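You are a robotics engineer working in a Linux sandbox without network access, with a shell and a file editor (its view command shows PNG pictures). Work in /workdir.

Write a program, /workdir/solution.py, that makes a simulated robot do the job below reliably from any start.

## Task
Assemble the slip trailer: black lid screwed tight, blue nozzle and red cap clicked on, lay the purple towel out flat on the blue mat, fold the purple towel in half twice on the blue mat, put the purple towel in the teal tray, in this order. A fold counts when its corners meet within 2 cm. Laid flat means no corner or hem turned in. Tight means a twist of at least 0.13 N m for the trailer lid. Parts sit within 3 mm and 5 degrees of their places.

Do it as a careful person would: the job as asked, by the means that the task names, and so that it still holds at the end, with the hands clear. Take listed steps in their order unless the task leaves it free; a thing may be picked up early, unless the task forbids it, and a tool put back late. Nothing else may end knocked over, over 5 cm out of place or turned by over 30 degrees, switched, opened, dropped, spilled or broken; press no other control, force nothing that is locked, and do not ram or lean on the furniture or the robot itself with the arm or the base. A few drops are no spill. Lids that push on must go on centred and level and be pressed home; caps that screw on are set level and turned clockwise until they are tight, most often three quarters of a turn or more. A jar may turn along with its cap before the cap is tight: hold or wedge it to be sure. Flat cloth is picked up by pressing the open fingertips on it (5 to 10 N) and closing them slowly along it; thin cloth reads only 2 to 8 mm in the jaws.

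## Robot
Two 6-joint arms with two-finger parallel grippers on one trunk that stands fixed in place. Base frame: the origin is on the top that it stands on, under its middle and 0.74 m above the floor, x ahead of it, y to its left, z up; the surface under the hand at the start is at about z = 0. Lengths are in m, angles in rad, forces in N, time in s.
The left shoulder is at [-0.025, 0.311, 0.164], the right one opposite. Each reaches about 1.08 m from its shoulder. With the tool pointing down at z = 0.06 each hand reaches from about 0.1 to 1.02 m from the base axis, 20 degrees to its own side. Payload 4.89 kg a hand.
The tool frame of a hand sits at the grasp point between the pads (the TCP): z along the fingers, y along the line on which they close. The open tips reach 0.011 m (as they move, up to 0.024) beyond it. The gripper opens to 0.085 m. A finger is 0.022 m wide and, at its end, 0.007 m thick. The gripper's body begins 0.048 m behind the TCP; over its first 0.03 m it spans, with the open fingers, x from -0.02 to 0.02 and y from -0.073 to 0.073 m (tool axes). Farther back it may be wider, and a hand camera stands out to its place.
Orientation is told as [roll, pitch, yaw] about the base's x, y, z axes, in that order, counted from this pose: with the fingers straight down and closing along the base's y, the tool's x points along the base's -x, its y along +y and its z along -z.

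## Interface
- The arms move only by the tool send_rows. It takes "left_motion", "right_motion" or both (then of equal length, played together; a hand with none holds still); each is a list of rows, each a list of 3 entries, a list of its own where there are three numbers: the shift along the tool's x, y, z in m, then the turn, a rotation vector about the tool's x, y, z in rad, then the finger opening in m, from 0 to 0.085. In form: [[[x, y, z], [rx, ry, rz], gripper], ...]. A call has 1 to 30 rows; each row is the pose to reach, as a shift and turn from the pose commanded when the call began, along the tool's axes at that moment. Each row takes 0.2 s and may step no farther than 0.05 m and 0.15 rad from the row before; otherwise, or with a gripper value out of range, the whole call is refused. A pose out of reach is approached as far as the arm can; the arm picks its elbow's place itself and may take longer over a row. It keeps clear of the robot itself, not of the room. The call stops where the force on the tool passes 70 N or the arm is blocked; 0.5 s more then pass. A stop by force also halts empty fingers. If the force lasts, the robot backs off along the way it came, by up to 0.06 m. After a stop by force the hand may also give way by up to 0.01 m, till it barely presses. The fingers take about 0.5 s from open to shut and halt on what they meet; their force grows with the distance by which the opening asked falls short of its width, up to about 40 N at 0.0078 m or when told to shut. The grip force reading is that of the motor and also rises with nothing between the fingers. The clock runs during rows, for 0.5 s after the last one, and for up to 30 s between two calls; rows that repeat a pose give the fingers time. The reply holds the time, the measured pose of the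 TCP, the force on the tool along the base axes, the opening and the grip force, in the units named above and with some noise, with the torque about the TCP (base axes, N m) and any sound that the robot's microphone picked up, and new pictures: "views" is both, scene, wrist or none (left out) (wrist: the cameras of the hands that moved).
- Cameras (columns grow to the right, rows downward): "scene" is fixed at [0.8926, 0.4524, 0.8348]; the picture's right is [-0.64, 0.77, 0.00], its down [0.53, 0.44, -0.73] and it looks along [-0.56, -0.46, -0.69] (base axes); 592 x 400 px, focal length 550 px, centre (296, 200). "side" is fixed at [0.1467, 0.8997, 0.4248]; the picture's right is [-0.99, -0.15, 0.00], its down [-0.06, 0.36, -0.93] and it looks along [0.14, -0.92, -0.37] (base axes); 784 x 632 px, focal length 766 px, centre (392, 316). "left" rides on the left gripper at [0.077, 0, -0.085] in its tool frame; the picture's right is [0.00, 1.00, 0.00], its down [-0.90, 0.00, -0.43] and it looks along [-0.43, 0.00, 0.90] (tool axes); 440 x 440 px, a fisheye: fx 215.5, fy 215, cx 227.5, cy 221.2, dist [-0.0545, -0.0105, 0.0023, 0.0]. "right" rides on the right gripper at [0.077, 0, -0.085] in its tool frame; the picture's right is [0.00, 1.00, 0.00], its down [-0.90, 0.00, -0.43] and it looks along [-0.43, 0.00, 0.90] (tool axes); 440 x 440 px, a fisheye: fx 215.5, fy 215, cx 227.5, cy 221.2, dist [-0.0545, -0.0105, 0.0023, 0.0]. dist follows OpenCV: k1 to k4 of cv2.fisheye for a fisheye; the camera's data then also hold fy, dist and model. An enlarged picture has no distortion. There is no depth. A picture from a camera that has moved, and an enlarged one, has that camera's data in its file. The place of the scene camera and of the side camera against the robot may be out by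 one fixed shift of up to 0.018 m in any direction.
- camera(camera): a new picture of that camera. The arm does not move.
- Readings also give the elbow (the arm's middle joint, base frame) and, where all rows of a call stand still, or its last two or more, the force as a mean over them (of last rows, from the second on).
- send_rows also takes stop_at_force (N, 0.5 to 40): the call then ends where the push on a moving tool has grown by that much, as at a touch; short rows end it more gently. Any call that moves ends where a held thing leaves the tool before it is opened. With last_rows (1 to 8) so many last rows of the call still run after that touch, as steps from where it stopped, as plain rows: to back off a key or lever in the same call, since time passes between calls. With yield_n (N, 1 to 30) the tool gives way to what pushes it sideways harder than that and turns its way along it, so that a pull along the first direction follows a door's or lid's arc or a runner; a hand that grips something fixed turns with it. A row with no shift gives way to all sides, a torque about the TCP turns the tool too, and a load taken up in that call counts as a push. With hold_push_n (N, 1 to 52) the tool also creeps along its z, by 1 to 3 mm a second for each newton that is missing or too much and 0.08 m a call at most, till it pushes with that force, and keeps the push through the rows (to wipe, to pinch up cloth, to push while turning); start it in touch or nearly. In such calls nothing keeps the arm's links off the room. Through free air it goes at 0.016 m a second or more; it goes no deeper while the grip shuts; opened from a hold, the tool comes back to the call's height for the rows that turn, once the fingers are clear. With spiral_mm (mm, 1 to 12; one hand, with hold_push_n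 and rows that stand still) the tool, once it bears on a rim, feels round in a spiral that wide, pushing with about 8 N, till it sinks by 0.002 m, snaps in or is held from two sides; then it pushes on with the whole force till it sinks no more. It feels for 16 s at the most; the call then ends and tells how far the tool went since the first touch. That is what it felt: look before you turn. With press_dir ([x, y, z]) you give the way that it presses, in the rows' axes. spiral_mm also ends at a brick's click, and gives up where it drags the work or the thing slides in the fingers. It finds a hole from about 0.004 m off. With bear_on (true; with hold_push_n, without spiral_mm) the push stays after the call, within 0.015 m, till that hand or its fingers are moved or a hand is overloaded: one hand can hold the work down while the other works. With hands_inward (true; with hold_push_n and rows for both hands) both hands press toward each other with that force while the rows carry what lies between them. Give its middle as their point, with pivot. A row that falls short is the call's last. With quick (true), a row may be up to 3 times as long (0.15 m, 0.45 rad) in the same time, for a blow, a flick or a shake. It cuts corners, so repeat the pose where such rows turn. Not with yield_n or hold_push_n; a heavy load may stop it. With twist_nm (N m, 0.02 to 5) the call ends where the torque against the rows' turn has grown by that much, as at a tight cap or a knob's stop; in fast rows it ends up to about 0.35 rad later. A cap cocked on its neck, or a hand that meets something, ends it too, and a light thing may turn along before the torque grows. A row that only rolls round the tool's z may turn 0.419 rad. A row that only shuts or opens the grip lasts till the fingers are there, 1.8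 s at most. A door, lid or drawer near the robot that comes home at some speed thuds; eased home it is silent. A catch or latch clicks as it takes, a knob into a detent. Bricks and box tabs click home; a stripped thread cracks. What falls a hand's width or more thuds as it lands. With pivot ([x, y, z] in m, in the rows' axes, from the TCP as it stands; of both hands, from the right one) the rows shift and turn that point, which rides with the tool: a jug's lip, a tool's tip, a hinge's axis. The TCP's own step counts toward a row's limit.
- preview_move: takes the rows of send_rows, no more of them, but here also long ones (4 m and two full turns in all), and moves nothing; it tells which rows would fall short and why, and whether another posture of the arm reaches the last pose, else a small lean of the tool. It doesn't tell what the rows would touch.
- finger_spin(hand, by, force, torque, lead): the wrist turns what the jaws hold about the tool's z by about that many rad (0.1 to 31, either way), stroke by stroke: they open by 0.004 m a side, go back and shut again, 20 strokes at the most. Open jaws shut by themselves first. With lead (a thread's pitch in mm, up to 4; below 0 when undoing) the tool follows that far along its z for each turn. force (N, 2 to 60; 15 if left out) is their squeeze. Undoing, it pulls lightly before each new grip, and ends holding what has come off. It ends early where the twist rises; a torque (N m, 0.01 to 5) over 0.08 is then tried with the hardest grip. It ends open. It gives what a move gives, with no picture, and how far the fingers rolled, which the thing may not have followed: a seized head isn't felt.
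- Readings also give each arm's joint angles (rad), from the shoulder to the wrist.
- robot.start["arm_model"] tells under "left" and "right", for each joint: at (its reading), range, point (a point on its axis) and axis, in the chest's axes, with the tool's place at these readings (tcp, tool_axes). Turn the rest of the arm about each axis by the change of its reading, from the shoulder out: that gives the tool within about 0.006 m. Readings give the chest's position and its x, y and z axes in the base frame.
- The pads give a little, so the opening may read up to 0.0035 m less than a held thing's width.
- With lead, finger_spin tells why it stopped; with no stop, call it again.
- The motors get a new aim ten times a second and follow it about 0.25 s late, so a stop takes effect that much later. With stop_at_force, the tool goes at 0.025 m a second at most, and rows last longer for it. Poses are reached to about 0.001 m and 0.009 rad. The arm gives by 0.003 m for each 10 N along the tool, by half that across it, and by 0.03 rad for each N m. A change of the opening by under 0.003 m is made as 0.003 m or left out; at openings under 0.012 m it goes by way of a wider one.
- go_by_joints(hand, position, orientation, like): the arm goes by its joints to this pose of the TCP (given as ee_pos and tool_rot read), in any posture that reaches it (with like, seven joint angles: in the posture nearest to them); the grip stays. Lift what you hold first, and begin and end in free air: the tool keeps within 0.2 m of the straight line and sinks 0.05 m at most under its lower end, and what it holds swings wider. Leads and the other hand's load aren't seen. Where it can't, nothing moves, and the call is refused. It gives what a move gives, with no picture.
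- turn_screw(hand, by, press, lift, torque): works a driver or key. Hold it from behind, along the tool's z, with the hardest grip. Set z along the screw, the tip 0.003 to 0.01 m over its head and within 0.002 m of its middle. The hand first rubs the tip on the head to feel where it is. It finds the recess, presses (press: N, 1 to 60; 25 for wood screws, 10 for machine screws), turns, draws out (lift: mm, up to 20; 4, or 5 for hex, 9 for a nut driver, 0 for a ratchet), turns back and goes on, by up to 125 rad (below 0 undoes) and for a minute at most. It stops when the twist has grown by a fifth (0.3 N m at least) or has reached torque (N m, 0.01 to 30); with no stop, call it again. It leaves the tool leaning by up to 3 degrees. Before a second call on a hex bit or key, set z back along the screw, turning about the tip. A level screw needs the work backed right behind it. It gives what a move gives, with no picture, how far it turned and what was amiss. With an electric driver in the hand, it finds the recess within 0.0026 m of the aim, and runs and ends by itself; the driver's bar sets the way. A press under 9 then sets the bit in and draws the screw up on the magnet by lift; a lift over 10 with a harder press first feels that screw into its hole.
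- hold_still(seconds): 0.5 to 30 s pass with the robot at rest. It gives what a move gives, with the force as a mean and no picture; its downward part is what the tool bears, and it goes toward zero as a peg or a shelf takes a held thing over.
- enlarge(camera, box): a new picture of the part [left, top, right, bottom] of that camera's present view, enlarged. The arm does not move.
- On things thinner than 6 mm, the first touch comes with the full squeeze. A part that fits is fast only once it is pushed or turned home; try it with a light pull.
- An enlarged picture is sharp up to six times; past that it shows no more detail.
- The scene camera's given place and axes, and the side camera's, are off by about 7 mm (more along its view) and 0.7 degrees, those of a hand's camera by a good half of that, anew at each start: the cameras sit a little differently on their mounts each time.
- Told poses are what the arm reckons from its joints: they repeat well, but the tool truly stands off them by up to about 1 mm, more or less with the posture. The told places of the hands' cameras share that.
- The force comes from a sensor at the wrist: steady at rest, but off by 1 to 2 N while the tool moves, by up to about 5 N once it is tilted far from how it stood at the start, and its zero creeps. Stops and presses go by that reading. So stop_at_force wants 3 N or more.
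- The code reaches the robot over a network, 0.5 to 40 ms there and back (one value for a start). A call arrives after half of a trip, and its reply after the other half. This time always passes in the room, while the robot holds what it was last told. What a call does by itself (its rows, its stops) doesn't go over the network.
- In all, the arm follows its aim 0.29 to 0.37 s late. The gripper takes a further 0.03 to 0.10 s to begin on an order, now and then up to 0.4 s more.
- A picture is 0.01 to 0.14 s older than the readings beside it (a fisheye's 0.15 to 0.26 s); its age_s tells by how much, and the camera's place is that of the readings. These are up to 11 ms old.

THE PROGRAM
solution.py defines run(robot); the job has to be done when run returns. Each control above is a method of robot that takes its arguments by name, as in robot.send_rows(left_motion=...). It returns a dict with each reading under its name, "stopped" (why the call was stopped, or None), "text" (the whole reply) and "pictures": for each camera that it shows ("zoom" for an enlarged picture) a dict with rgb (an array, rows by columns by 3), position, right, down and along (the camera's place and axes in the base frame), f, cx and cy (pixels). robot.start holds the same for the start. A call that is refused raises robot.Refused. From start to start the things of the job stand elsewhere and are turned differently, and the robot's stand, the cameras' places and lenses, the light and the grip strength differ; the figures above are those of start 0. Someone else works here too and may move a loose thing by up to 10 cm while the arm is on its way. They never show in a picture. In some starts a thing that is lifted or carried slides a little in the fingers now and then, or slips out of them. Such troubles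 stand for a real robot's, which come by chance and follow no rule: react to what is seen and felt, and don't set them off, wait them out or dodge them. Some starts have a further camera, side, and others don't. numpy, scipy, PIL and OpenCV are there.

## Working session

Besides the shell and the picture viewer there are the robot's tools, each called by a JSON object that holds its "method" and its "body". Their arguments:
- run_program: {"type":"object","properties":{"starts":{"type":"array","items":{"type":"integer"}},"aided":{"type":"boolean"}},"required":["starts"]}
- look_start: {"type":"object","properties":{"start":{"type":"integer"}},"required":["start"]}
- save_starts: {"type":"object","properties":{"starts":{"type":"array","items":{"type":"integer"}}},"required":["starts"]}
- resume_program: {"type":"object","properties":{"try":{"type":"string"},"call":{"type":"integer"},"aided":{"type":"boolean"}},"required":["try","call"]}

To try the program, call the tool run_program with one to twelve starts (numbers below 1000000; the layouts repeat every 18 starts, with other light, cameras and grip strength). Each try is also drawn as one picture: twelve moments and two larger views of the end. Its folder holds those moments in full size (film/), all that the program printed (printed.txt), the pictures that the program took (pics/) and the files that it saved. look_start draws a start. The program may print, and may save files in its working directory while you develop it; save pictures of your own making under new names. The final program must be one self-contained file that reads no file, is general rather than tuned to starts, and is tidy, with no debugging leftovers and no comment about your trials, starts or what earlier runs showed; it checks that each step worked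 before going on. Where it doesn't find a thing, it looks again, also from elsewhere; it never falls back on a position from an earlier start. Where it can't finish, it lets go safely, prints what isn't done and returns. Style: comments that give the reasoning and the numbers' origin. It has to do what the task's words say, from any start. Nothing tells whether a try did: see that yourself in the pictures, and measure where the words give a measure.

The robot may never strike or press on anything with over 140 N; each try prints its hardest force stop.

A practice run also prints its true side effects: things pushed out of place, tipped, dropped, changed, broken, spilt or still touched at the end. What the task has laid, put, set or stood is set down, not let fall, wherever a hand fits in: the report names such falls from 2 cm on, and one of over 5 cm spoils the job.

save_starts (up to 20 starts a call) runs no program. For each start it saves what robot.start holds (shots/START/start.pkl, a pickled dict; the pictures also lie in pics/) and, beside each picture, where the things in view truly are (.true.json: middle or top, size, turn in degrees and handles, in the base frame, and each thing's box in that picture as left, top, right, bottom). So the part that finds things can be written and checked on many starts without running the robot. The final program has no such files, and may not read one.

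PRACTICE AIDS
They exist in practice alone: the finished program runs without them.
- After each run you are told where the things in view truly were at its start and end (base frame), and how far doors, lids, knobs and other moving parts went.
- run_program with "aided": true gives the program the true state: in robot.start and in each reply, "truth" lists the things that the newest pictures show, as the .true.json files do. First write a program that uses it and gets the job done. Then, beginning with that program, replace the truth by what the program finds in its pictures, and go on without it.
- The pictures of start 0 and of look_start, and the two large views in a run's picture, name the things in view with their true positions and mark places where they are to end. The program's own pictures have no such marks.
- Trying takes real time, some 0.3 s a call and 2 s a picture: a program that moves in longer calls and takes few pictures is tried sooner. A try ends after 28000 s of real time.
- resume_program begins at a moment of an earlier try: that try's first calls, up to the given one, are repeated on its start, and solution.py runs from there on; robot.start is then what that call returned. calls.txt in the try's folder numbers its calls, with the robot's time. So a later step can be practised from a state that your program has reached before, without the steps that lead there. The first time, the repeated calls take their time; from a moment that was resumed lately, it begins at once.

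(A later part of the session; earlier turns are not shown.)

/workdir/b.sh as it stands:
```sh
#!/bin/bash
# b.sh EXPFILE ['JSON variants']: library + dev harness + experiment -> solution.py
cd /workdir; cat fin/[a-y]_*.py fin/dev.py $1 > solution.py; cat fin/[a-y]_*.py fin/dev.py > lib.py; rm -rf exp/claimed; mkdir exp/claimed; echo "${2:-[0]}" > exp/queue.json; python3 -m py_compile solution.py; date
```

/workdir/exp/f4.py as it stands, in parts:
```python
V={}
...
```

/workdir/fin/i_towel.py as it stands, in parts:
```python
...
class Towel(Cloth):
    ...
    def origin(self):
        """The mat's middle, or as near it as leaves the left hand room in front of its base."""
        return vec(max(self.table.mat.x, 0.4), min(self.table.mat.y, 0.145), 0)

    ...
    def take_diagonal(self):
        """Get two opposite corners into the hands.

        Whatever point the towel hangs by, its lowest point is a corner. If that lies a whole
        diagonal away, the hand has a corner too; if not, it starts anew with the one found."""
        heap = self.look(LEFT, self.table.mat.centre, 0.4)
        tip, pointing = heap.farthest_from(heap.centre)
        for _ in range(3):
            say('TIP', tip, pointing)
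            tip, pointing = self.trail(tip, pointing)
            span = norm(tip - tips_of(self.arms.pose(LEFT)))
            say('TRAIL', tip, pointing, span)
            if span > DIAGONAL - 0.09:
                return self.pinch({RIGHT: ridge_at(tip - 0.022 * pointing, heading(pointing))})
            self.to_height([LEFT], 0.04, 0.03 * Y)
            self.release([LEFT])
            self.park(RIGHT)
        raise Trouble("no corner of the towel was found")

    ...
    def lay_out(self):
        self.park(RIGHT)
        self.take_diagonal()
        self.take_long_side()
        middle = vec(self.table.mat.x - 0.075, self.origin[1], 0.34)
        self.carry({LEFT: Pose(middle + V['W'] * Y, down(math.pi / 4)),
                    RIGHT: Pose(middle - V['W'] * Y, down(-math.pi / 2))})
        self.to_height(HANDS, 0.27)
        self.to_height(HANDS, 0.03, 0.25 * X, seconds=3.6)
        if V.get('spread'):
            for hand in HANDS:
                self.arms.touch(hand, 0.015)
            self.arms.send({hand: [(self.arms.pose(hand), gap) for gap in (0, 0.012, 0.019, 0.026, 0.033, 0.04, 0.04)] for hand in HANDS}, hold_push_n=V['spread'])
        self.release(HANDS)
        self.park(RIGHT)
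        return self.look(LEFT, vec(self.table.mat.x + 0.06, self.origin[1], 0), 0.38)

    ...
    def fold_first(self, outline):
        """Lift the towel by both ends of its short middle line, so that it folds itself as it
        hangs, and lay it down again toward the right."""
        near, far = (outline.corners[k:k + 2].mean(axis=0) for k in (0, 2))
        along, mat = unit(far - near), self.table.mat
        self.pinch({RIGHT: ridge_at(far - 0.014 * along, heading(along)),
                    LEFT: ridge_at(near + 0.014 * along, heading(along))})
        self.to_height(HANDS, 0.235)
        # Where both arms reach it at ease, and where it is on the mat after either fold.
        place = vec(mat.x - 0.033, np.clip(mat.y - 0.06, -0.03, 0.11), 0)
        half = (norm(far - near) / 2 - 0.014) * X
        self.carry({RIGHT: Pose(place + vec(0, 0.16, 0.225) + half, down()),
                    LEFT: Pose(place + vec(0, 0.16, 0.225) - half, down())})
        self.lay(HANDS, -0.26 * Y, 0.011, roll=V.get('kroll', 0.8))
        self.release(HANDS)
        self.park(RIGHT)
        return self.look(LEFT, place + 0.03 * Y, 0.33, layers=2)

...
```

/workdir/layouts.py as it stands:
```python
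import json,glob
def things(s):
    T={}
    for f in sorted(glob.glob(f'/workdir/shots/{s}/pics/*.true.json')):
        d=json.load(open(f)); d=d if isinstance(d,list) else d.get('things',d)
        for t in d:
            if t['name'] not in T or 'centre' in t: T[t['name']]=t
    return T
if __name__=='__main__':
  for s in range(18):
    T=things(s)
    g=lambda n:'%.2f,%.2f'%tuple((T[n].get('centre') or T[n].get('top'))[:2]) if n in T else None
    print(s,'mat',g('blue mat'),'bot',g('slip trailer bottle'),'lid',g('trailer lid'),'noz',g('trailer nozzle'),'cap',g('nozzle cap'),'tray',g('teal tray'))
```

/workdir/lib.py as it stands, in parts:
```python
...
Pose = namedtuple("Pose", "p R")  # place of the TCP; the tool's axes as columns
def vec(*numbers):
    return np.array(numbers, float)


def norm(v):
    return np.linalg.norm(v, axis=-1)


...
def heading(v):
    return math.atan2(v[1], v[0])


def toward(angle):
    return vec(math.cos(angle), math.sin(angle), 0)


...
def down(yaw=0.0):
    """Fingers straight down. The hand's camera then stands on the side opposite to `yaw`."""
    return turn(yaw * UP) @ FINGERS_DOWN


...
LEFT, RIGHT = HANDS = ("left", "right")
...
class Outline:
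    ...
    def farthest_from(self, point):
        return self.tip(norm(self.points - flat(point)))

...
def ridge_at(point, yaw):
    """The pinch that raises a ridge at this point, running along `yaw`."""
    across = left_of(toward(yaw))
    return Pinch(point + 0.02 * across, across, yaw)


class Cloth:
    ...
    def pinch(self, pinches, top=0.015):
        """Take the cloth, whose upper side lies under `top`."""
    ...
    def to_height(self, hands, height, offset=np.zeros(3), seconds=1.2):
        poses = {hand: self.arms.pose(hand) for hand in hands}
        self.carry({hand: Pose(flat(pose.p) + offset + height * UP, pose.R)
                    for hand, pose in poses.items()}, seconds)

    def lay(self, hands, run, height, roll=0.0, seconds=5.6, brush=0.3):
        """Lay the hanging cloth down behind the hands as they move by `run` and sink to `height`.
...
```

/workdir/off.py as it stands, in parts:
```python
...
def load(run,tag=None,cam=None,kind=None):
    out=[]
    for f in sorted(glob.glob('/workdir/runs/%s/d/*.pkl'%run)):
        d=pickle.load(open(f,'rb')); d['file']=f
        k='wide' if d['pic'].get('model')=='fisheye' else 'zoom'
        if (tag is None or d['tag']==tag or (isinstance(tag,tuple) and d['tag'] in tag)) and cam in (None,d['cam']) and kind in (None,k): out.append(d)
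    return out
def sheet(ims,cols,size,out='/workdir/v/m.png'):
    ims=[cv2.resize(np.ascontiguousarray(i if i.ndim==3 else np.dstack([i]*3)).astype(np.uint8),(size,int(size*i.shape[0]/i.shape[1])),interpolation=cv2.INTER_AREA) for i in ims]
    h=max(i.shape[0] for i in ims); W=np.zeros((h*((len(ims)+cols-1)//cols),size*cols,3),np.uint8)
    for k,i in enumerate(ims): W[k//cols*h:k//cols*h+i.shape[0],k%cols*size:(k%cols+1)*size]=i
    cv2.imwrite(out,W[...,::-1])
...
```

```bash
cd /workdir && python3 - <<'E'
from off import *
ims=[]
for s in (11,13,15,8):
    L=load('044_start%d'%s,'flat','left'); ims+=[d['pic']['rgb'] for d in L[-3:]]
sheet(ims,6,300)
E
grep -hE "TIP|TRAIL|PEAK|PINCH|OUTLINE|TRUTH" runs/044_start{11,13,15}/log.txt | cut -c1-330 | sed -E 's/([0-9]\.[0-9]{4})[0-9]+/\1/g'
```

```text
TIP [0.4282 0.1497 0.    ] [ 0.998   0.0639 -0.    ]
PINCH {'left': 0.0048}
TRAIL [ 0.4154 -0.0764  0.    ] [-0.3388 -0.9409 -0.    ] 0.4498
PINCH {'right': 0.0044}
PEAK [0.554  0.0489 0.    ] [0.5726 0.0334 0.    ] 0.3738
PINCH {'right': 0.0044}
OUTLINE [[0.3655, -0.0937, 0.0], [0.3383, 0.2987, 0.0], [0.6065, 0.3159, 0.0], [0.6304, -0.0731, 0.0]] [0.3935 0.2687 0.3897 0.2656] [0.0067 0.0056 0.0015 0.0056] 0.1044
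TRUTH flat [[0.369, -0.096, 0.005], [0.344, 0.301, 0.004], [0.617, 0.317, 0.003], [0.633, -0.067, 0.007]] 0.98 0.01
TIP [0.3789 0.0512 0.    ] [ 0.9972  0.0753 -0.    ]
PINCH {'left': 0.0044}
TRAIL [ 0.4285 -0.1814  0.    ] [-0.0646 -0.9979 -0.    ] 0.4556
PINCH {'right': 0.0048}
PEAK [ 0.5369 -0.0539  0.    ] [ 0.5512 -0.0633  0.    ] 0.3813
PINCH {'right': 0.0044}
OUTLINE [[0.3306, -0.1917, 0.0], [0.3060, 0.2000, 0.0], [0.5558, 0.2190, 0.0], [0.5772, -0.1710, 0.0]] [0.3926 0.2504 0.3907 0.2475] [0.0063 0.0057 0.0031 0.0058] 0.0975
TRUTH flat [[0.354, -0.194, 0.003], [0.329, 0.201, 0.003], [0.563, 0.22, 0.01], [0.583, -0.163, 0.006]] 0.9 0.014
TIP [0.377 0.199 0.   ] [ 0.9991  0.0424 -0.    ]
PINCH {'left': 0.006}
TRAIL [ 0.4234 -0.0564  0.    ] [-0.1274 -0.9918 -0.    ] 0.4506
PINCH {'right': 0.0039}
PEAK [0.536  0.0735 0.    ] [0.551  0.0551 0.    ] 0.3733
PINCH {'right': 0.0084}
OUTLINE [[0.3102, -0.0746, 0.0], [0.2870, 0.3156, 0.0], [0.5557, 0.3442, 0.0], [0.5695, -0.0500, 0.0]] [0.391  0.2702 0.3945 0.2605] [0.0099 0.0051 0.0026 0.006 ] 0.1038
TRUTH flat [[0.319, -0.076, 0.003], [0.293, 0.321, 0.004], [0.558, 0.343, 0.006], [0.58, -0.042, 0.006]] 0.97 0.016
```

View /workdir/v/m.png

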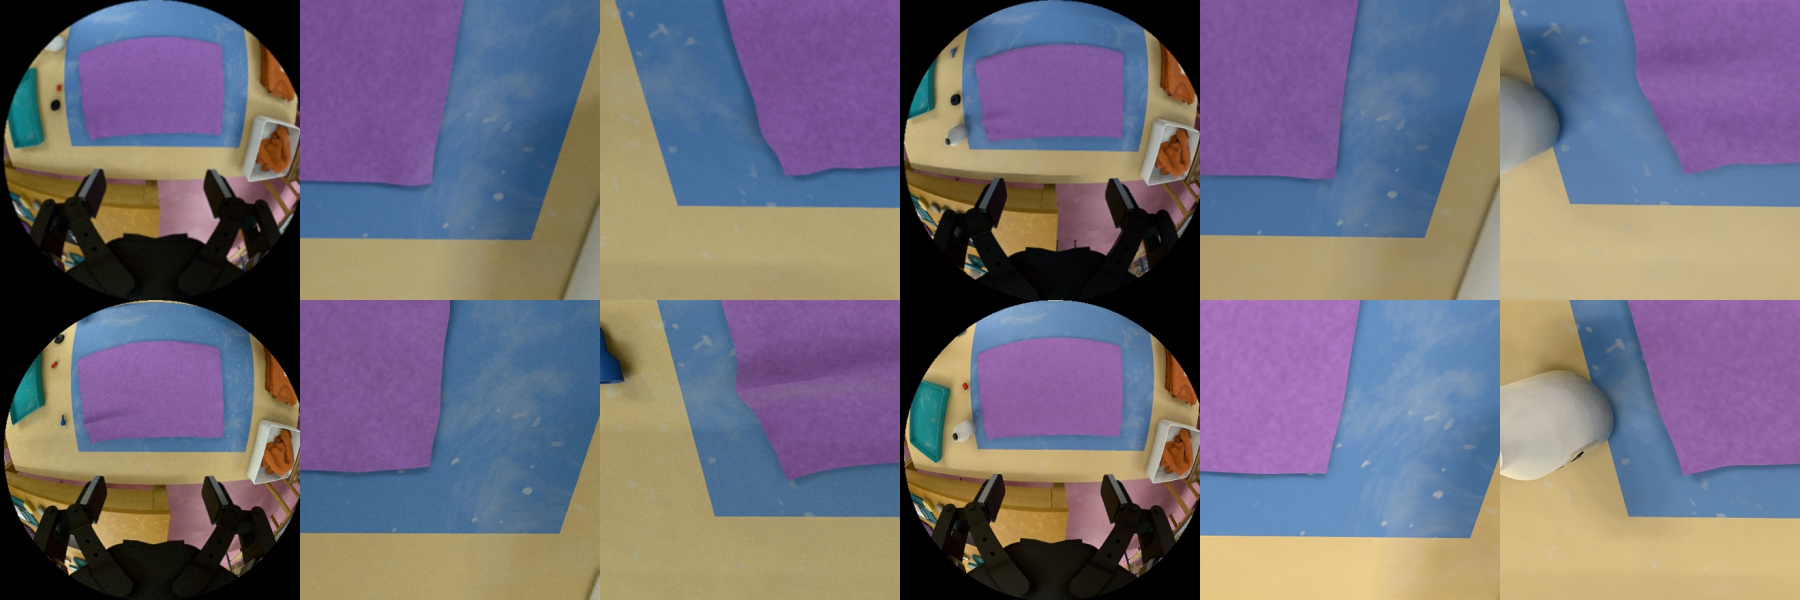

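```bash
cd /workdir && python3 - <<'E'
p='fin/i_towel.py'; s=open(p).read()
s=s.replace("""        self.pinch({RIGHT: ridge_at(far - 0.014 * along, heading(along)),
                    LEFT: ridge_at(near + 0.014 * along, heading(along))})""","""        self.pinch({LEFT: ridge_at(near + 0.014 * along, heading(along)),
                    RIGHT: ridge_at(far - 0.014 * along, heading(along))})""")
s=s.replace("middle = vec(self.table.mat.x - 0.075, self.origin[1], 0.34)","middle = vec(self.table.mat.x - 0.125, self.origin[1] + 0.01, 0.34)")
s=s.replace("""Pose(middle + V['W'] * Y, down(math.pi / 4)),""","""Pose(middle + V['W'] * Y + 0.012 * X, down(math.pi / 4)),""")
s=s.replace("""        self.to_height(HANDS, 0.27)
        self.to_height(HANDS, 0.03, 0.25 * X, seconds=3.6)""","""        self.to_height(HANDS, 0.29)
        self.lay(HANDS, 0.3 * X, 0.007, brush=0.45)""")
s=s.replace("""        tip, pointing = heap.farthest_from(heap.centre)""","""        offsets = heap.points - heap.centre  # far left is where the left hand gets at it best
        tip, pointing = heap.tip(norm(offsets) + 0.3 * offsets @ toward(0.5))""")
open(p,'w').write(s)
E
./b.sh exp/f4.py '[{"W":0.184},{"W":0.184},{"W":0.184},{"W":0.184,"spread":6}]'
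```

```text
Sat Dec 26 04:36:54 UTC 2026
```

{"method": "run_program", "body": {"starts": [11,12,15,13,8,6], "aided": true}}

```text
start 11: the program ran to its end; ended at 300 s after 147 calls; force stops 0; side effects: none; picture: runs/045_start11/film.png
truly, at the start (base frame, m): slip trailer bottle middle [0.305, -0.176, 0.042], turned -87.0 degrees; trailer lid middle [0.515, -0.187, 0.013], turned -126.0 degrees; trailer nozzle middle [0.213, -0.283, 0.007], turned -98.0 degrees; nozzle cap middle [0.462, -0.167, 0.008], turned 176.0 degrees; purple towel middle [0.3, 0.172, 0.021], its own corners [[0.219, 0.154, 0.003], [0.323, 0.248, 0.004], [0.432, 0.155, 0.003], [0.239, 0.074, 0.003]], 29% lying open; blue mat top [0.42, 0.125, 0.0], turned -90.0 degrees; teal tray top [0.499, -0.397, 0.004], turned -87.0 degrees; teal tray middle [0.499, -0.397, 0.02], turned 3.0 degrees
truly, at the end (base frame, m): slip trailer bottle middle [0.305, -0.176, 0.042], turned -87.0 degrees; trailer lid middle [0.515, -0.187, 0.013], turned -126.0 degrees; trailer nozzle middle [0.213, -0.283, 0.007], turned -98.0 degrees; nozzle cap middle [0.462, -0.167, 0.008], turned 176.0 degrees; purple towel middle [0.477, -0.4, 0.017], its own corners [[0.573, -0.441, 0.035], [0.581, -0.454, 0.021], [0.58, -0.453, 0.014], [0.575, -0.443, 0.007]], 27% lying open; blue mat top [0.42, 0.125, 0.0], turned -90.0 degrees; teal tray top [0.499, -0.397, 0.004], turned -87.0 degrees; clay pat middle [0.86, -0.35, 0.134], turned -81.0 degrees; teal tray middle [0.499, -0.397, 0.02], turned 3.0 degrees; round sponge middle [0.87, -0.46, 0.134]; clay pat middle [0.86, -0.275, 0.134], turned -79.0 degrees; clay pat middle [0.86, -0.2, 0.134], turned -79.0 degrees; folded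 orange t-shirt middle [0.351, 0.55, 0.031], turned -89.0 degrees; folded orange t-shirt middle [0.35, 0.542, 0.01], turned -91.0 degrees; clay scale tare button middle [0.995, -0.224, 0.139], slid to -0.0 (shut 0.0, open 0.002); orange t-shirt middle [0.655, 0.575, 0.036], its own corners (two of the hem, then the upper outer ends) [[0.585, 0.573, 0.006], [0.647, 0.574, 0.006], [0.685, 0.479, 0.005], [0.598, 0.655, 0.009]], the middle of its top edge [0.74, 0.577, 0.007], 19% lying open
truly, parts that move: clay scale tare button slides from 0 (shut) to 2 (open) mm: -0 at the start, -0 to -0 on the way, -0 at the end
VARIANT {'W': 0.184}
FLAT 79 396 387 274 257 diag 481 465 0.98 0.015 far x 0.20996259113643884
F1 103 [13.  5.  7.] [11.  7.  5.]
F2 123 ref 3 [0.513 0.142 0.003] [(0, -7, 2, 23), (1, 10, 7, 14), (2, 12, 5, 7)] xy 19.2 top 0.031
TRAY 146 ref 3 [ 0.575 -0.443  0.007] [(0, -2, 2, 28), (1, 6, -11, 14), (2, 5, -10, 7)] xy 15.3 top 0.04
299.7

start 12: the program ran to its end; ended at 171 s after 89 calls; force stops 0; side effects: club towel is still touched; picture: runs/045_start12/film.png
truly, at the start (base frame, m): slip trailer bottle middle [0.412, -0.202, 0.042], turned -40.0 degrees; trailer lid middle [0.564, -0.235, 0.013], turned -45.0 degrees; trailer nozzle middle [0.271, -0.261, 0.007], turned 71.0 degrees; nozzle cap middle [0.481, -0.23, 0.008], turned -109.0 degrees; purple towel middle [0.25, 0.122, 0.021], its own corners [[0.169, 0.104, 0.003], [0.273, 0.198, 0.004], [0.382, 0.105, 0.003], [0.189, 0.024, 0.003]], 29% lying open; blue mat top [0.37, 0.075, 0.0], turned -90.0 degrees; teal tray top [0.459, -0.417, 0.004], turned -92.0 degrees; teal tray middle [0.459, -0.417, 0.02], turned -2.0 degrees; round sponge middle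 [0.82, -0.51, 0.134]; clay pat middle [0.81, -0.25, 0.134], turned -79.0 degrees; clay pat middle [0.81, -0.4, 0.134], turned -81.0 degrees; clay pat middle [0.81, -0.325, 0.134], turned -79.0 degrees
truly, at the end (base frame, m): slip trailer bottle middle [0.412, -0.202, 0.042], turned -40.0 degrees; trailer lid middle [0.564, -0.235, 0.013], turned -45.0 degrees; trailer nozzle middle [0.271, -0.261, 0.007], turned 71.0 degrees; nozzle cap middle [0.481, -0.23, 0.008], turned -109.0 degrees; purple towel middle [0.293, 0.015, 0.017], its own corners [[0.343, -0.063, 0.003], [0.328, -0.043, 0.014], [0.222, 0.019, 0.109], [0.42, -0.118, 0.003]], 42% lying open; blue mat top [0.37, 0.075, 0.0], turned -90.0 degrees; teal tray top [0.459, -0.417, 0.004], turned -92.0 degrees; clay pat middle [0.81, -0.25, 0.134], turned -79.0 degrees; clay scale tare button middle [0.945, -0.274, 0.139], slid to -0.0 (shut 0.0, open 0.002); clay pat middle [0.81, -0.325, 0.134], turned -79.0 degrees; clay pat middle [0.81, -0.4, 0.134], turned -81.0 degrees; clay scale middle [1.0, -0.36, 0.129], turned 180.0 degrees
truly, parts that move: clay scale tare button slides from 0 (shut) to 2 (open) mm: -0 at the start, -0 to -0 on the way, -0 at the end
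VARIANT last {'W': 0.184, 'spread': 6}
FLAT 83 252 312 242 274 diag 374 106 0.36 0.298 far x 0.24843331059309676
^^^^^^^^
                RIGHT: ridge_at(far - 0.014 * along, heading(along))})
                ^^^^^^^^^^^^^^^^^^^^^^^^^^^^^^^^^^^^^^^^^^^^^^^^^^^^^^
  File "solution.py", line 1467, in pinch
    arms.travel(hand, pinch.pose(0.08 + top), pinch.gap)
    ~~~~~~~~~~~^^^^^^^^^^^^^^^^^^^^^^^^^^^^^^^^^^^^^^^^^
  File "solution.py", line 293, in travel
    self.follow({hand: round_the_base(hand, self.pose(hand), at_least(goal, height))}, gap)
    ~~~~~~~~~~~^^^^^^^^^^^^^^^^^^^^^^^^^^^^^^^^^^^^^^^^^^^^^^^^^^^^^^^^^^^^^^^^^^^^^^^^^^^^
  File "solution.py", line 271, in follow
    raise Trouble(f"a move ended early ({stopped or 'out of reach'})")
<run_path>.Trouble: a move ended early (out of reach)

start 15: the program ran to its end; ended at 289 s after 148 calls; force stops 0; side effects: none; picture: runs/045_start15/film.png
truly, at the start (base frame, m): slip trailer bottle middle [0.119, -0.085, 0.042], turned -110.0 degrees; trailer lid middle [0.21, -0.16, 0.013], turned -161.0 degrees; trailer nozzle middle [0.499, -0.137, 0.007], turned -173.0 degrees; nozzle cap middle [0.309, -0.167, 0.008], turned 119.0 degrees; purple towel middle [0.25, 0.222, 0.021], its own corners [[0.169, 0.204, 0.003], [0.273, 0.298, 0.004], [0.382, 0.205, 0.003], [0.189, 0.125, 0.003]], 29% lying open; blue mat top [0.37, 0.175, 0.0], turned -90.0 degrees; teal tray top [0.315, -0.351, 0.004], turned -80.0 degrees; round sponge middle [0.82, -0.41, 0.134]; clay pat middle [0.81, -0.15, 0.134], turned -79.0 degrees; teal tray middle [0.315, -0.351, 0.02], turned 10.0 degrees; clay pat middle [0.81, -0.3, 0.134], turned -81.0 degrees; clay pat middle [0.81, -0.225, 0.134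], turned -79.0 degrees; tile press die tray middle [0.92, -0.612, 0.141], slid to 0.0 (shut 0.0, open 0.115); word stamp middle [0.79, -0.81, 0.149], turned -175.0 degrees
truly, at the end (base frame, m): slip trailer bottle middle [0.119, -0.085, 0.042], turned -110.0 degrees; trailer lid middle [0.21, -0.16, 0.013], turned -161.0 degrees; trailer nozzle middle [0.499, -0.137, 0.007], turned -173.0 degrees; nozzle cap middle [0.309, -0.167, 0.008], turned 119.0 degrees; purple towel middle [0.315, -0.355, 0.016], its own corners [[0.414, -0.385, 0.027], [0.42, -0.398, 0.014], [0.424, -0.394, 0.01], [0.428, -0.378, 0.007]], 28% lying open; blue mat top [0.37, 0.175, 0.0], turned -90.0 degrees; teal tray top [0.316, -0.351, 0.004], turned -80.0 degrees; teal tray middle [0.316, -0.351, 0.02], turned 10.0 degrees; folded orange t-shirt middle [0.301, 0.6, 0.031], turned -89.0 degrees; folded orange t-shirt middle [0.3, 0.592, 0.01], turned -91.0 degrees; clay pat middle [0.81, -0.3, 0.134], turned -81.0 degrees; round sponge middle [0.82, -0.41, 0.134]; clay pat middle [0.81, -0.225, 0.134], turned -79.0 degrees; orange t-shirt middle [0.605, 0.625, 0.036], its own corners (two of the hem, then the upper outer ends) [[0.535, 0.623, 0.006], [0.596, 0.624, 0.006], [0.635, 0.529, 0.005], [0.548, 0.706, 0.009]], the middle of its top edge [0.69, 0.627, 0.007], 19% lying open; shirt basket middle [0.6, 0.62, 0.03], turned -90.0 degrees; clay pat middle [0.81, -0.15, 0.134], turned -79.0 degrees
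truly, parts that move: tile press die tray slides from 0 (shut) to 115 (open) mm: 0 at the start, 0 to 0 on the way, 0 at the end; clay scale tare button slides from 0 (shut) to 2 (open) mm: -0 at the start, -0 to -0 on the way, -0 at the end
VARIANT {'W': 0.184, 'spread': 6}
FLAT 81 395 384 264 273 diag 479 467 0.98 0.012 far x 0.239286904695785
F1 104 [11.  0.  6.] [16.  7. 16.]
F2 124 ref 3 [0.463 0.191 0.003] [(0, -1, -8, 24), (1, 14, -2, 10), (2, 12, 0, 5)] xy 16.2 top 0.032
TRAY 147 ref 3 [ 0.428 -0.378  0.007] [(0, -14, -7, 20), (1, -8, -20, 7), (2, -4, -16, 3)] xy 21.5 top 0.041
288.8

start 13: the program ran to its end; ended at 141 s after 70 calls; force stops 0; side effects: club towel is still touched; picture: runs/045_start13/film.png
truly, at the start (base frame, m): slip trailer bottle middle [0.547, -0.265, 0.042], turned -45.0 degrees; trailer lid middle [0.442, -0.273, 0.013], turned -2.0 degrees; trailer nozzle middle [0.277, -0.293, 0.007], turned -9.0 degrees; nozzle cap middle [0.166, -0.289, 0.008], turned -148.0 degrees; purple towel middle [0.25, 0.072, 0.021], its own corners [[0.169, 0.054, 0.003], [0.273, 0.148, 0.004], [0.382, 0.055, 0.003], [0.189, -0.025, 0.003]], 29% lying open; blue mat top [0.37, 0.025, 0.0], turned -90.0 degrees; teal tray top [0.312, -0.505, 0.004], turned -89.0 degrees; clay pat middle [0.81, -0.3, 0.134], turned -79.0 degrees; clay pat middle [0.81, -0.375, 0.134], turned -79.0 degrees; clay pat middle [0.81, -0.45, 0.134], turned -81.0 degrees; clay scale tare button middle [0.945, -0.324, 0.139], slid to -0.0 (shut 0.0, open 0.002); round sponge middle [0.82, -0.56, 0.134]; clay scale middle [1.0, -0.41, 0.129], turned 180.0 degrees
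truly, at the end (base frame, m): slip trailer bottle middle [0.547, -0.265, 0.042], turned -45.0 degrees; trailer lid middle [0.442, -0.273, 0.013], turned -2.0 degrees; trailer nozzle middle [0.277, -0.293, 0.007], turned -9.0 degrees; nozzle cap middle [0.166, -0.289, 0.008], turned -148.0 degrees; purple towel middle [0.403, 0.045, 0.009], its own corners [[0.286, -0.168, 0.004], [0.28, 0.227, 0.003], [0.501, 0.239, 0.081], [0.478, -0.116, 0.003]], 85% lying open; blue mat top [0.37, 0.025, 0.0], turned -90.0 degrees; teal tray top [0.312, -0.505, 0.004], turned -89.0 degrees; shirt basket middle [0.6, 0.47, 0.03], turned -90.0 degrees; orange t-shirt middle [0.605, 0.475, 0.036], its own corners (two of the hem, then the upper outer ends) [[0.535, 0.473, 0.006], [0.596, 0.474, 0.006], [0.635, 0.379, 0.005], [0.548, 0.556, 0.009]], the middle of its top edge [0.69, 0.477, 0.007], 19% lying open; folded orange t-shirt middle [0.301, 0.45, 0.031], turned -89.0 degrees; folded orange t-shirt middle [0.3, 0.442, 0.01], turned -91.0 degrees; clay pat middle [0.81, -0.3, 0.134], turned -79.0 degrees; teal tray middle [0.312, -0.505, 0.02], turned 1.0 degrees; clay pat middle [0.81, -0.375, 0.134], turned -79.0 degrees
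truly, parts that move: clay scale tare button slides from 0 (shut) to 2 (open) mm: -0 at the start, -0 to -0 on the way, -0 at the end
VARIANT {'W': 0.184}
 X, 0.007, brush=0.45)
    ~~~~~~~~^^^^^^^^^^^^^^^^^^^^^^^^^^^^^^^^^^^
  File "solution.py", line 1520, in lay
    self.sweep({hand: functools.partial(laying, start) for hand, start in starts.items()}, seconds)
    ~~~~~~~~~~^^^^^^^^^^^^^^^^^^^^^^^^^^^^^^^^^^^^^^^^^^^^^^^^^^^^^^^^^^^^^^^^^^^^^^^^^^^^^^^^^^^^^
  File "solution.py", line 1485, in sweep
    self.arms.follow(ways, seconds=seconds)
    ~~~~~~~~~~~~~~~~^^^^^^^^^^^^^^^^^^^^^^^
  File "solution.py", line 271, in follow
    raise Trouble(f"a move ended early ({stopped or 'out of reach'})")
<run_path>.Trouble: a move ended early (stopped in row 19 (right hand): the held thing left the tool; the commanded pose is now the measured one)

start 8: the program ran to its end; ended at 315 s after 149 calls; force stops 0; side effects: none; picture: runs/045_start8/film.png
truly, at the start (base frame, m): slip trailer bottle middle [0.584, -0.116, 0.042], turned 92.0 degrees; trailer lid middle [0.16, -0.069, 0.013], turned 109.0 degrees; trailer nozzle middle [0.245, -0.153, 0.007], turned -60.0 degrees; nozzle cap middle [0.453, -0.114, 0.008], turned -153.0 degrees; purple towel middle [0.3, 0.222, 0.021], its own corners [[0.219, 0.204, 0.003], [0.323, 0.298, 0.004], [0.432, 0.205, 0.003], [0.239, 0.124, 0.003]], 29% lying open; blue mat top [0.42, 0.175, 0.0], turned -90.0 degrees; teal tray top [0.527, -0.344, 0.004], turned -116.0 degrees; teal tray middle [0.527, -0.344, 0.02], turned -26.0 degrees; clay pat middle [0.86, -0.15, 0.134], turned -79.0 degrees; round sponge middle [0.87, -0.41, 0.134]; clay pat middle [0.86, -0.3, 0.134], turned -81.0 degrees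; clay pat middle [0.86, -0.225, 0.134], turned -79.0 degrees
truly, at the end (base frame, m): slip trailer bottle middle [0.584, -0.116, 0.042], turned 92.0 degrees; trailer lid middle [0.16, -0.069, 0.013], turned 109.0 degrees; trailer nozzle middle [0.245, -0.153, 0.007], turned -60.0 degrees; nozzle cap middle [0.453, -0.114, 0.008], turned -153.0 degrees; purple towel middle [0.508, -0.329, 0.019], its own corners [[0.584, -0.42, 0.024], [0.577, -0.439, 0.01], [0.566, -0.44, 0.007], [0.584, -0.251, 0.007]], 28% lying open; blue mat top [0.42, 0.175, 0.0], turned -90.0 degrees; teal tray top [0.527, -0.344, 0.004], turned -116.0 degrees; clay pat middle [0.86, -0.3, 0.134], turned -81.0 degrees; round sponge middle [0.87, -0.41, 0.134]; teal tray middle [0.527, -0.344, 0.02], turned -26.0 degrees; clay pat middle [0.86, -0.225, 0.134], turned -79.0 degrees; clay pat middle [0.86, -0.15, 0.134], turned -79.0 degrees; folded orange t-shirt middle [0.351, 0.6, 0.031], turned -89.0 degrees; folded orange t-shirt middle [0.35, 0.592, 0.01], turned -91.0 degrees; clay scale tare button middle [0.995, -0.174, 0.139], slid to -0.0 (shut 0.0, open 0.002); tile press die tray middle [0.97, -0.612, 0.141], slid to 0.0 (shut 0.0, open 0.115)
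truly, parts that move: clay scale tare button slides from 0 (shut) to 2 (open) mm: -0 at the start, -0 to -0 on the way, -0 at the end; tile press die tray slides from 0 (shut) to 115 (open) mm: 0 at the start, 0 to 0 on the way, 0 at the end
VARIANT last {'W': 0.184, 'spread': 6}
FLAT 82 397 386 267 269 diag 484 466 1.0 0.013 far x 0.21458829310335764
F1 105 [5. 4. 9.] [9. 5. 6.]
F2 125 ref 3 [0.516 0.191 0.003] [(0, -12, 3, 24), (1, 7, 7, 14), (2, 6, 5, 8)] xy 19.4 top 0.036
TRAY 148 ref 2 [ 0.566 -0.44   0.007] [(0, 18, 20, 17), (1, 11, 1, 3), (3, 18, 189, 0)] xy 189.9 top 0.054
314.7

start 6: the program ran to its end; ended at 301 s after 148 calls; force stops 0; side effects: none; picture: runs/045_start6/film.png
truly, at the start (base frame, m): slip trailer bottle middle [0.625, -0.283, 0.042], turned 106.0 degrees; trailer lid middle [0.452, -0.262, 0.013], turned 144.0 degrees; trailer nozzle middle [0.363, -0.27, 0.007], turned 154.0 degrees; nozzle cap middle [0.515, -0.31, 0.008], turned 6.0 degrees; purple towel middle [0.3, 0.072, 0.021], its own corners [[0.219, 0.054, 0.003], [0.323, 0.148, 0.004], [0.432, 0.055, 0.003], [0.239, -0.026, 0.003]], 29% lying open; blue mat top [0.42, 0.025, 0.0], turned -90.0 degrees; teal tray top [0.343, -0.499, 0.004], turned -71.0 degrees; teal tray middle [0.343, -0.499, 0.02], turned 19.0 degrees; clay pat middle [0.86, -0.45, 0.134], turned -81.0 degrees
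truly, at the end (base frame, m): slip trailer bottle middle [0.625, -0.283, 0.042], turned 106.0 degrees; trailer lid middle [0.452, -0.262, 0.013], turned 144.0 degrees; trailer nozzle middle [0.363, -0.27, 0.007], turned 154.0 degrees; nozzle cap middle [0.515, -0.31, 0.008], turned 6.0 degrees; purple towel middle [0.317, -0.509, 0.017], its own corners [[0.421, -0.528, 0.034], [0.43, -0.537, 0.025], [0.431, -0.53, 0.012], [0.424, -0.519, 0.007]], 27% lying open; blue mat top [0.42, 0.025, 0.0], turned -90.0 degrees; teal tray top [0.343, -0.499, 0.004], turned -71.0 degrees; teal tray middle [0.343, -0.499, 0.02], turned 19.0 degrees; folded orange t-shirt middle [0.351, 0.45, 0.031], turned -89.0 degrees; folded orange t-shirt middle [0.35, 0.442, 0.01], turned -91.0 degrees; clay pat middle [0.86, -0.45, 0.134], turned -81.0 degrees; clay pat middle [0.86, -0.375, 0.134], turned -79.0 degrees; round sponge middle [0.87, -0.56, 0.134]; orange t-shirt middle [0.655, 0.475, 0.036], its own corners (two of the hem, then the upper outer ends) [[0.585, 0.473, 0.006], [0.647, 0.474, 0.006], [0.685, 0.379, 0.005], [0.598, 0.555, 0.009]], the middle of its top edge [0.74, 0.477, 0.007], 19% lying open; clay pat middle [0.86, -0.3, 0.134], turned -79.0 degrees; shirt basket middle [0.65, 0.47, 0.03], turned -90.0 degrees
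truly, parts that move: clay scale tare button slides from 0 (shut) to 2 (open) mm: -0 at the start, -0 to -0 on the way, -0 at the end
VARIANT {'W': 0.184}
FLAT 79 396 388 275 256 diag 483 464 0.97 0.016 far x 0.20863829145692764
F1 103 [13.  1.  7.] [13.  8.  5.]
F2 124 ref 3 [0.51  0.055 0.003] [(0, 1, -8, 22), (1, 16, -2, 15), (2, 13, 3, 6)] xy 16.3 top 0.034
TRAY 147 ref 3 [ 0.424 -0.519  0.007] [(0, -3, -9, 27), (1, 6, -18, 18), (2, 7, -11, 5)] xy 19.0 top 0.043
301.2
```

```bash
cd /workdir; for r in runs/028_* runs/029_* runs/030_*; do echo "== $r $(grep VARIANT $r/printed.txt | cut -c8-130)"; grep -oE "(F1 B-A.*|F2 ref.*)" $r/printed.txt | cut -c1-150; done
```

```text
== runs/028_start0  {'opt': 'A', 'kroll': 1.2, 'dd': 25}
F1 B-A [6. 6. 9.] C-D [-39.  12.   0.]
F2 ref 2 [0.4   0.299 0.003] others [(0, -32, 4, 0), (1, 6, 6, 7), (3, -2, -4, 29)] xy 38.1 3d 42.5
== runs/028_start11  {'opt': 'B', 'kroll': 0.8, 'dd': 55}
F1 B-A [-4.  8.  9.] C-D [-8.  9.  3.]
F2 ref 3 [0.382 0.25  0.003] others [(0, 3, -2, 19), (1, -2, 11, 14), (2, -4, 8, 8)] xy 13.9 3d 19.3
== runs/028_start18  {'opt': 'A', 'kroll': 1.2, 'dd': 50, 'relay': 0}
F1 B-A [ 4. -5. 13.] C-D [ 2. -4.  5.]
F2 ref 2 [0.395 0.294 0.003] others [(0, -18, 7, 13), (1, -7, 6, 7), (3, -22, -17, 24)] xy 27.8 3d 36.7
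== runs/028_start2  {'opt': 'A', 'kroll': 0, 'dd': 50, 'relay': 0}
F1 B-A [-5. -7. 19.] C-D [-7. -3.  9.]
F2 ref 2 [0.386 0.319 0.003] others [(0, -13, 46, 0), (1, 2, 13, 1), (3, -15, 29, 18)] xy 47.8 3d 47.8
== runs/028_start3  {'opt': 'B', 'kroll': 1.2, 'dd': 90, 'relay': 0.7}
F1 B-A [ 7. 14.  7.] C-D [-5. 14.  6.]
F2 ref 3 [0.382 0.25  0.003] others [(0, 7, -62, 40), (1, 45, 10, 12), (2, -4, 20, 2)] xy 82.7 3d 91.0
== runs/028_start9  {'opt': 'B', 'kroll': 1.2, 'dd': 75}
F1 B-A [ 6. 14.  6.] C-D [-6. 15.  6.]
F2 ref 3 [0.376 0.245 0.003] others [(0, 11, 3, 22), (1, 27, 9, 14), (2, 5, 15, 6)] xy 28.5 3d 31.7
== runs/029_start0  {'kroll': 0.8, 'roll': 1.05}
F1 B-A [7. 2. 8.] C-D [8. 6. 8.] [0.506 0.141 0.003]
F2 ref 3 [0.498 0.143 0.003] others [(0, -3, -1, 24), (1, 13, 0, 12), (2, 8, 2, 6)] xy 16.0 3d 24.2
== runs/029_start13  {'kroll': 0.7, 'roll': 1.2}
F1 B-A [10.  3.  6.] C-D [10.  6. 14.] [0.417 0.041 0.003]
F2 ref 3 [0.41  0.043 0.003] others [(0, -3, -2, 26), (1, 14, 3, 10), (2, 11, 4, 5)] xy 17.7 3d 26.2
== runs/029_start15  {'kroll': 0.9, 'roll': 1.05}
F1 B-A [14. -3.  6.] C-D [12.  6.  5.] [0.453 0.191 0.003]
F2 ref 3 [0.448 0.193 0.003] others [(0, -3, 1, 22), (1, 11, 2, 13), (2, 14, -2, 6)] xy 17.3 3d 23.5
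== runs/029_start4  {'kroll': 0.8, 'roll': 0.85}
F1 B-A [9. 2. 7.] C-D [10.  6.  6.] [0.452 0.096 0.003]
F2 ref 3 [0.446 0.098 0.003] others [(0, -2, -1, 25), (1, 14, 2, 12), (2, 9, 3, 6)] xy 16.3 3d 25.1
== runs/029_start6  {'kroll': 0.8, 'roll': 0.6, 'back': 0}
F1 B-A [14.  2.  5.] C-D [11.  6.  6.] [0.502 0.05  0.003]
F2 ref 3 [0.494 0.053 0.003] others [(0, 0, -1, 25), (1, 16, 2, 11), (2, 14, 2, 5)] xy 16.3 3d 25.0
== runs/029_start8  {'kroll': 0.9, 'roll': 0.85, 'back': 0}
F1 B-A [10.  3.  6.] C-D [9. 8. 7.] [0.502 0.191 0.003]
F2 ref 3 [0.495 0.191 0.003] others [(0, 9, -6, 26), (1, 25, 8, 6), (2, 9, 3, 4)] xy 26.2 3d 29.2
== runs/030_start0  {'kroll': 0.8, 'flip': {'roll': 0.7, 'back': 0.1, 'zland': 0.028}, 'carry': {'side': 0.09}}
F1 B-A [ 6. -1.  7.] C-D [10. -3. 18.] [0.514 0.145 0.003]
F2 ref 3 [0.508 0.148 0.003] others [(0, -4, -2, 22), (1, 13, -3, 10), (2, 6, 0, 6)] xy 17.0 3d 22.4
== runs/030_start11  {'kroll': 0.8, 'flip': {'roll': 0.7, 'back': 0.1, 'g': 0.045}, 'carry': {'roll': 0.5}}
F1 B-A [12.  0.  6.] C-D [13.  5.  6.] [0.512 0.143 0.003]
F2 ref 3 [0.507 0.146 0.003] others [(0, -3, -2, 23), (1, 12, 1, 15), (2, 11, 0, 7)] xy 15.3 3d 23.3
== runs/030_start18  {'kroll': 0.8, 'flip': {'roll': 0.45, 'back': 0, 'rise': 0.45}, 'carry': {'inset': 0.05, 'g': 0.07, 'side': 0.08, 'run': 0
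F1 B-A [11.  3.  6.] C-D [11.  8.  7.] [0.513 0.146 0.003]
F2 ref 3 [0.506 0.149 0.003] others [(0, -1, -2, 26), (1, 15, 3, 11), (2, 11, 3, 6)] xy 16.8 3d 26.1
== runs/030_start2  {'kroll': 0.8, 'over': 3, 'flip': {'roll': 0.7, 'back': 0.1, 'rise': 0.33}, 'carry': {'inset': 0.034, 'g': 0.05}}
F1 B-A [7. 4. 8.] C-D [ 8. 10.  5.] [0.515 0.145 0.003]
F2 ref 3 [0.508 0.148 0.003] others [(0, 8, -2, 21), (1, 21, 10, 11), (2, 7, 4, 5)] xy 23.3 3d 25.7
== runs/030_start3  {'kroll': 0.8, 'flip': {'roll': 0.7, 'back': 0.1, 'zland': 0.05, 'up': 0.02}, 'carry': {'side': 0.05}}
F1 B-A [12. -3.  7.] C-D [11.  8.  6.] [0.514 0.143 0.003]
F2 ref 3 [0.508 0.144 0.003] others [(0, 1, -2, 23), (1, 15, 2, 12), (2, 12, -2, 6)] xy 15.1 3d 23.1
== runs/030_start9  {'kroll': 0.8, 'flip': {'roll': 0.7, 'back': 0.1, 'tug': 0.01}, 'carry': {}}
F1 B-A [10.  0.  6.] C-D [8. 4. 9.] [0.514 0.145 0.003]
F2 ref 3 [0.508 0.148 0.003] others [(0, -3, -2, 26), (1, 14, -1, 11), (2, 10, 0, 5)] xy 17.0 3d 26.2
```

```bash
cd /workdir && python3 - <<'E'
from off import *
ims=[]
for s in (11,15,6):
    r='045_start%d'%s
    ims+=[load(r,'f1',kind='zoom')[-1]['pic']['rgb']]+[d['pic']['rgb'] for d in load(r,'f2',kind='zoom')]+[load(r,'tray',kind='zoom')[-1]['pic']['rgb']]
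print(ims[0].shape)
sheet(ims,4,440)
E
grep -hE "PINCH|OUTLINE|TRUTH|TRAY" runs/045_start{11,8}/log.txt | cut -c1-330 | sed -E 's/([0-9]\.[0-9]{4})[0-9]+/\1/g; s/np.float64//g'
```

```text
(440, 440, 3)
PINCH {'left': 0.0037}
PINCH {'right': 0.0041}
PINCH {'right': 0.0048}
OUTLINE [[0.3665, -0.0827, 0.0], [0.3517, 0.3092, 0.0], [0.6212, 0.3207, 0.0], [0.6301, -0.0698, 0.0]] [0.3922 0.2698 0.3907 0.264 ] [0.0091 0.0074 0.0004 0.0044] 0.1042
TRUTH flat [[0.373, -0.086, 0.004], [0.357, 0.31, 0.003], [0.631, 0.32, 0.007], [0.629, -0.067, 0.008]] 0.98 0.015
PINCH {'left': 0.0041, 'right': 0.0041}
OUTLINE [[0.2573, -0.0534, 0.0], [0.2463, 0.1409, 0.0], [0.5276, 0.1516, 0.0], [0.5279, -0.0460, 0.0]] [0.1948 0.2816 0.1977 0.2707] [0.0037 0.0093 0.0054 0.0016] 0.0539
TRUTH f1 [[0.242, 0.132, 0.003], [0.253, 0.139, 0.008], [0.53, 0.147, 0.01], [0.517, 0.142, 0.003]] 0.51 0.036
PINCH {'left': 0.0082, 'right': 0.0119}
OUTLINE [[0.3940, -0.0452, 0.0], [0.3828, 0.1440, 0.0], [0.5232, 0.1492, 0.0], [0.5261, -0.0450, 0.0]] [0.1897 0.1404 0.1944 0.1321] [0.0043 0.0052 0.0029 0.0044] 0.0259
TRUTH F2 [[0.506, 0.144, 0.026], [0.523, 0.149, 0.017], [0.525, 0.147, 0.01], [0.513, 0.142, 0.003]] 0.27 0.031
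PINCH {'right': 0.0129}
TRAY Rectangle(x=0.4970, y=-0.3917, yaw=0.0533, length=0.2828, width=0.2248) True Rectangle(x=0.4960, y=-0.3967, yaw=0.0685, length=0.2823, width=0.2244)
OUTLINE [[0.3932, -0.4821, 0.0], [0.3742, -0.3414, 0.0], [0.5602, -0.3197, 0.0], [0.5759, -0.4541, 0.0]] [0.142  0.1873 0.1353 0.1849] [0.0033 0.0075 0.0043 0.0009] 0.0256
TRUTH TRAY [[0.573, -0.441, 0.035], [0.581, -0.454, 0.021], [0.58, -0.453, 0.014], [0.575, -0.443, 0.007]] 0.27 0.04
PINCH {'left': 0.0049}
PINCH {'right': 0.0064}
PINCH {'right': 0.0064}
OUTLINE [[0.3570, -0.0597, 0.0], [0.3483, 0.3336, 0.0], [0.6168, 0.3509, 0.0], [0.6228, -0.0439, 0.0]] [0.3936 0.269  0.395  0.2663] [0.0088 0.003  0.0012 0.0062] 0.1051
TRUTH flat [[0.364, -0.059, 0.004], [0.352, 0.338, 0.003], [0.619, 0.352, 0.006], [0.632, -0.034, 0.007]] 1.0 0.013
PINCH {'left': 0.0043, 'right': 0.0043}
OUTLINE [[0.2508, 0.0003, 0.0], [0.2461, 0.1951, 0.0], [0.5262, 0.1996, 0.0], [0.5225, -0.0007, 0.0]] [0.1949 0.2801 0.2005 0.2717] [0.0002 0.0073 0.0081 0.0006] 0.0547
TRUTH f1 [[0.242, 0.188, 0.003], [0.251, 0.193, 0.009], [0.526, 0.193, 0.012], [0.521, 0.189, 0.003]] 0.51 0.016
PINCH {'left': 0.0081, 'right': 0.0087}
OUTLINE [[0.3878, 0.0076, 0.0], [0.3803, 0.1955, 0.0], [0.5212, 0.1962, 0.0], [0.5205, 0.0012, 0.0]] [0.1881 0.1409 0.1951 0.1328] [0.0048 0.0057 0.0014 0.0024] 0.0261
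TRUTH F2 [[0.504, 0.194, 0.027], [0.523, 0.198, 0.017], [0.522, 0.196, 0.011], [0.516, 0.191, 0.003]] 0.27 0.036
PINCH {'right': 0.0125}
TRAY Rectangle(x=0.5216, y=-0.3445, yaw=-0.4458, length=0.2932, width=0.2298) True Rectangle(x=0.5280, y=-0.3442, yaw=-0.4530, length=0.2912, width=0.2295)
OUTLINE [[0.3804, -0.3650, 0.0], [0.4476, -0.2332, 0.0], [0.5957, -0.2731, 0.0], [0.5892, -0.4450, 0.0]] [0.148  0.1534 0.172  0.2236] [0.0088 0.0015 0.0116 0.0177] 0.0309
TRUTH TRAY [[0.584, -0.42, 0.024], [0.577, -0.439, 0.01], [0.566, -0.44, 0.007], [0.584, -0.251, 0.007]] 0.28 0.054
```

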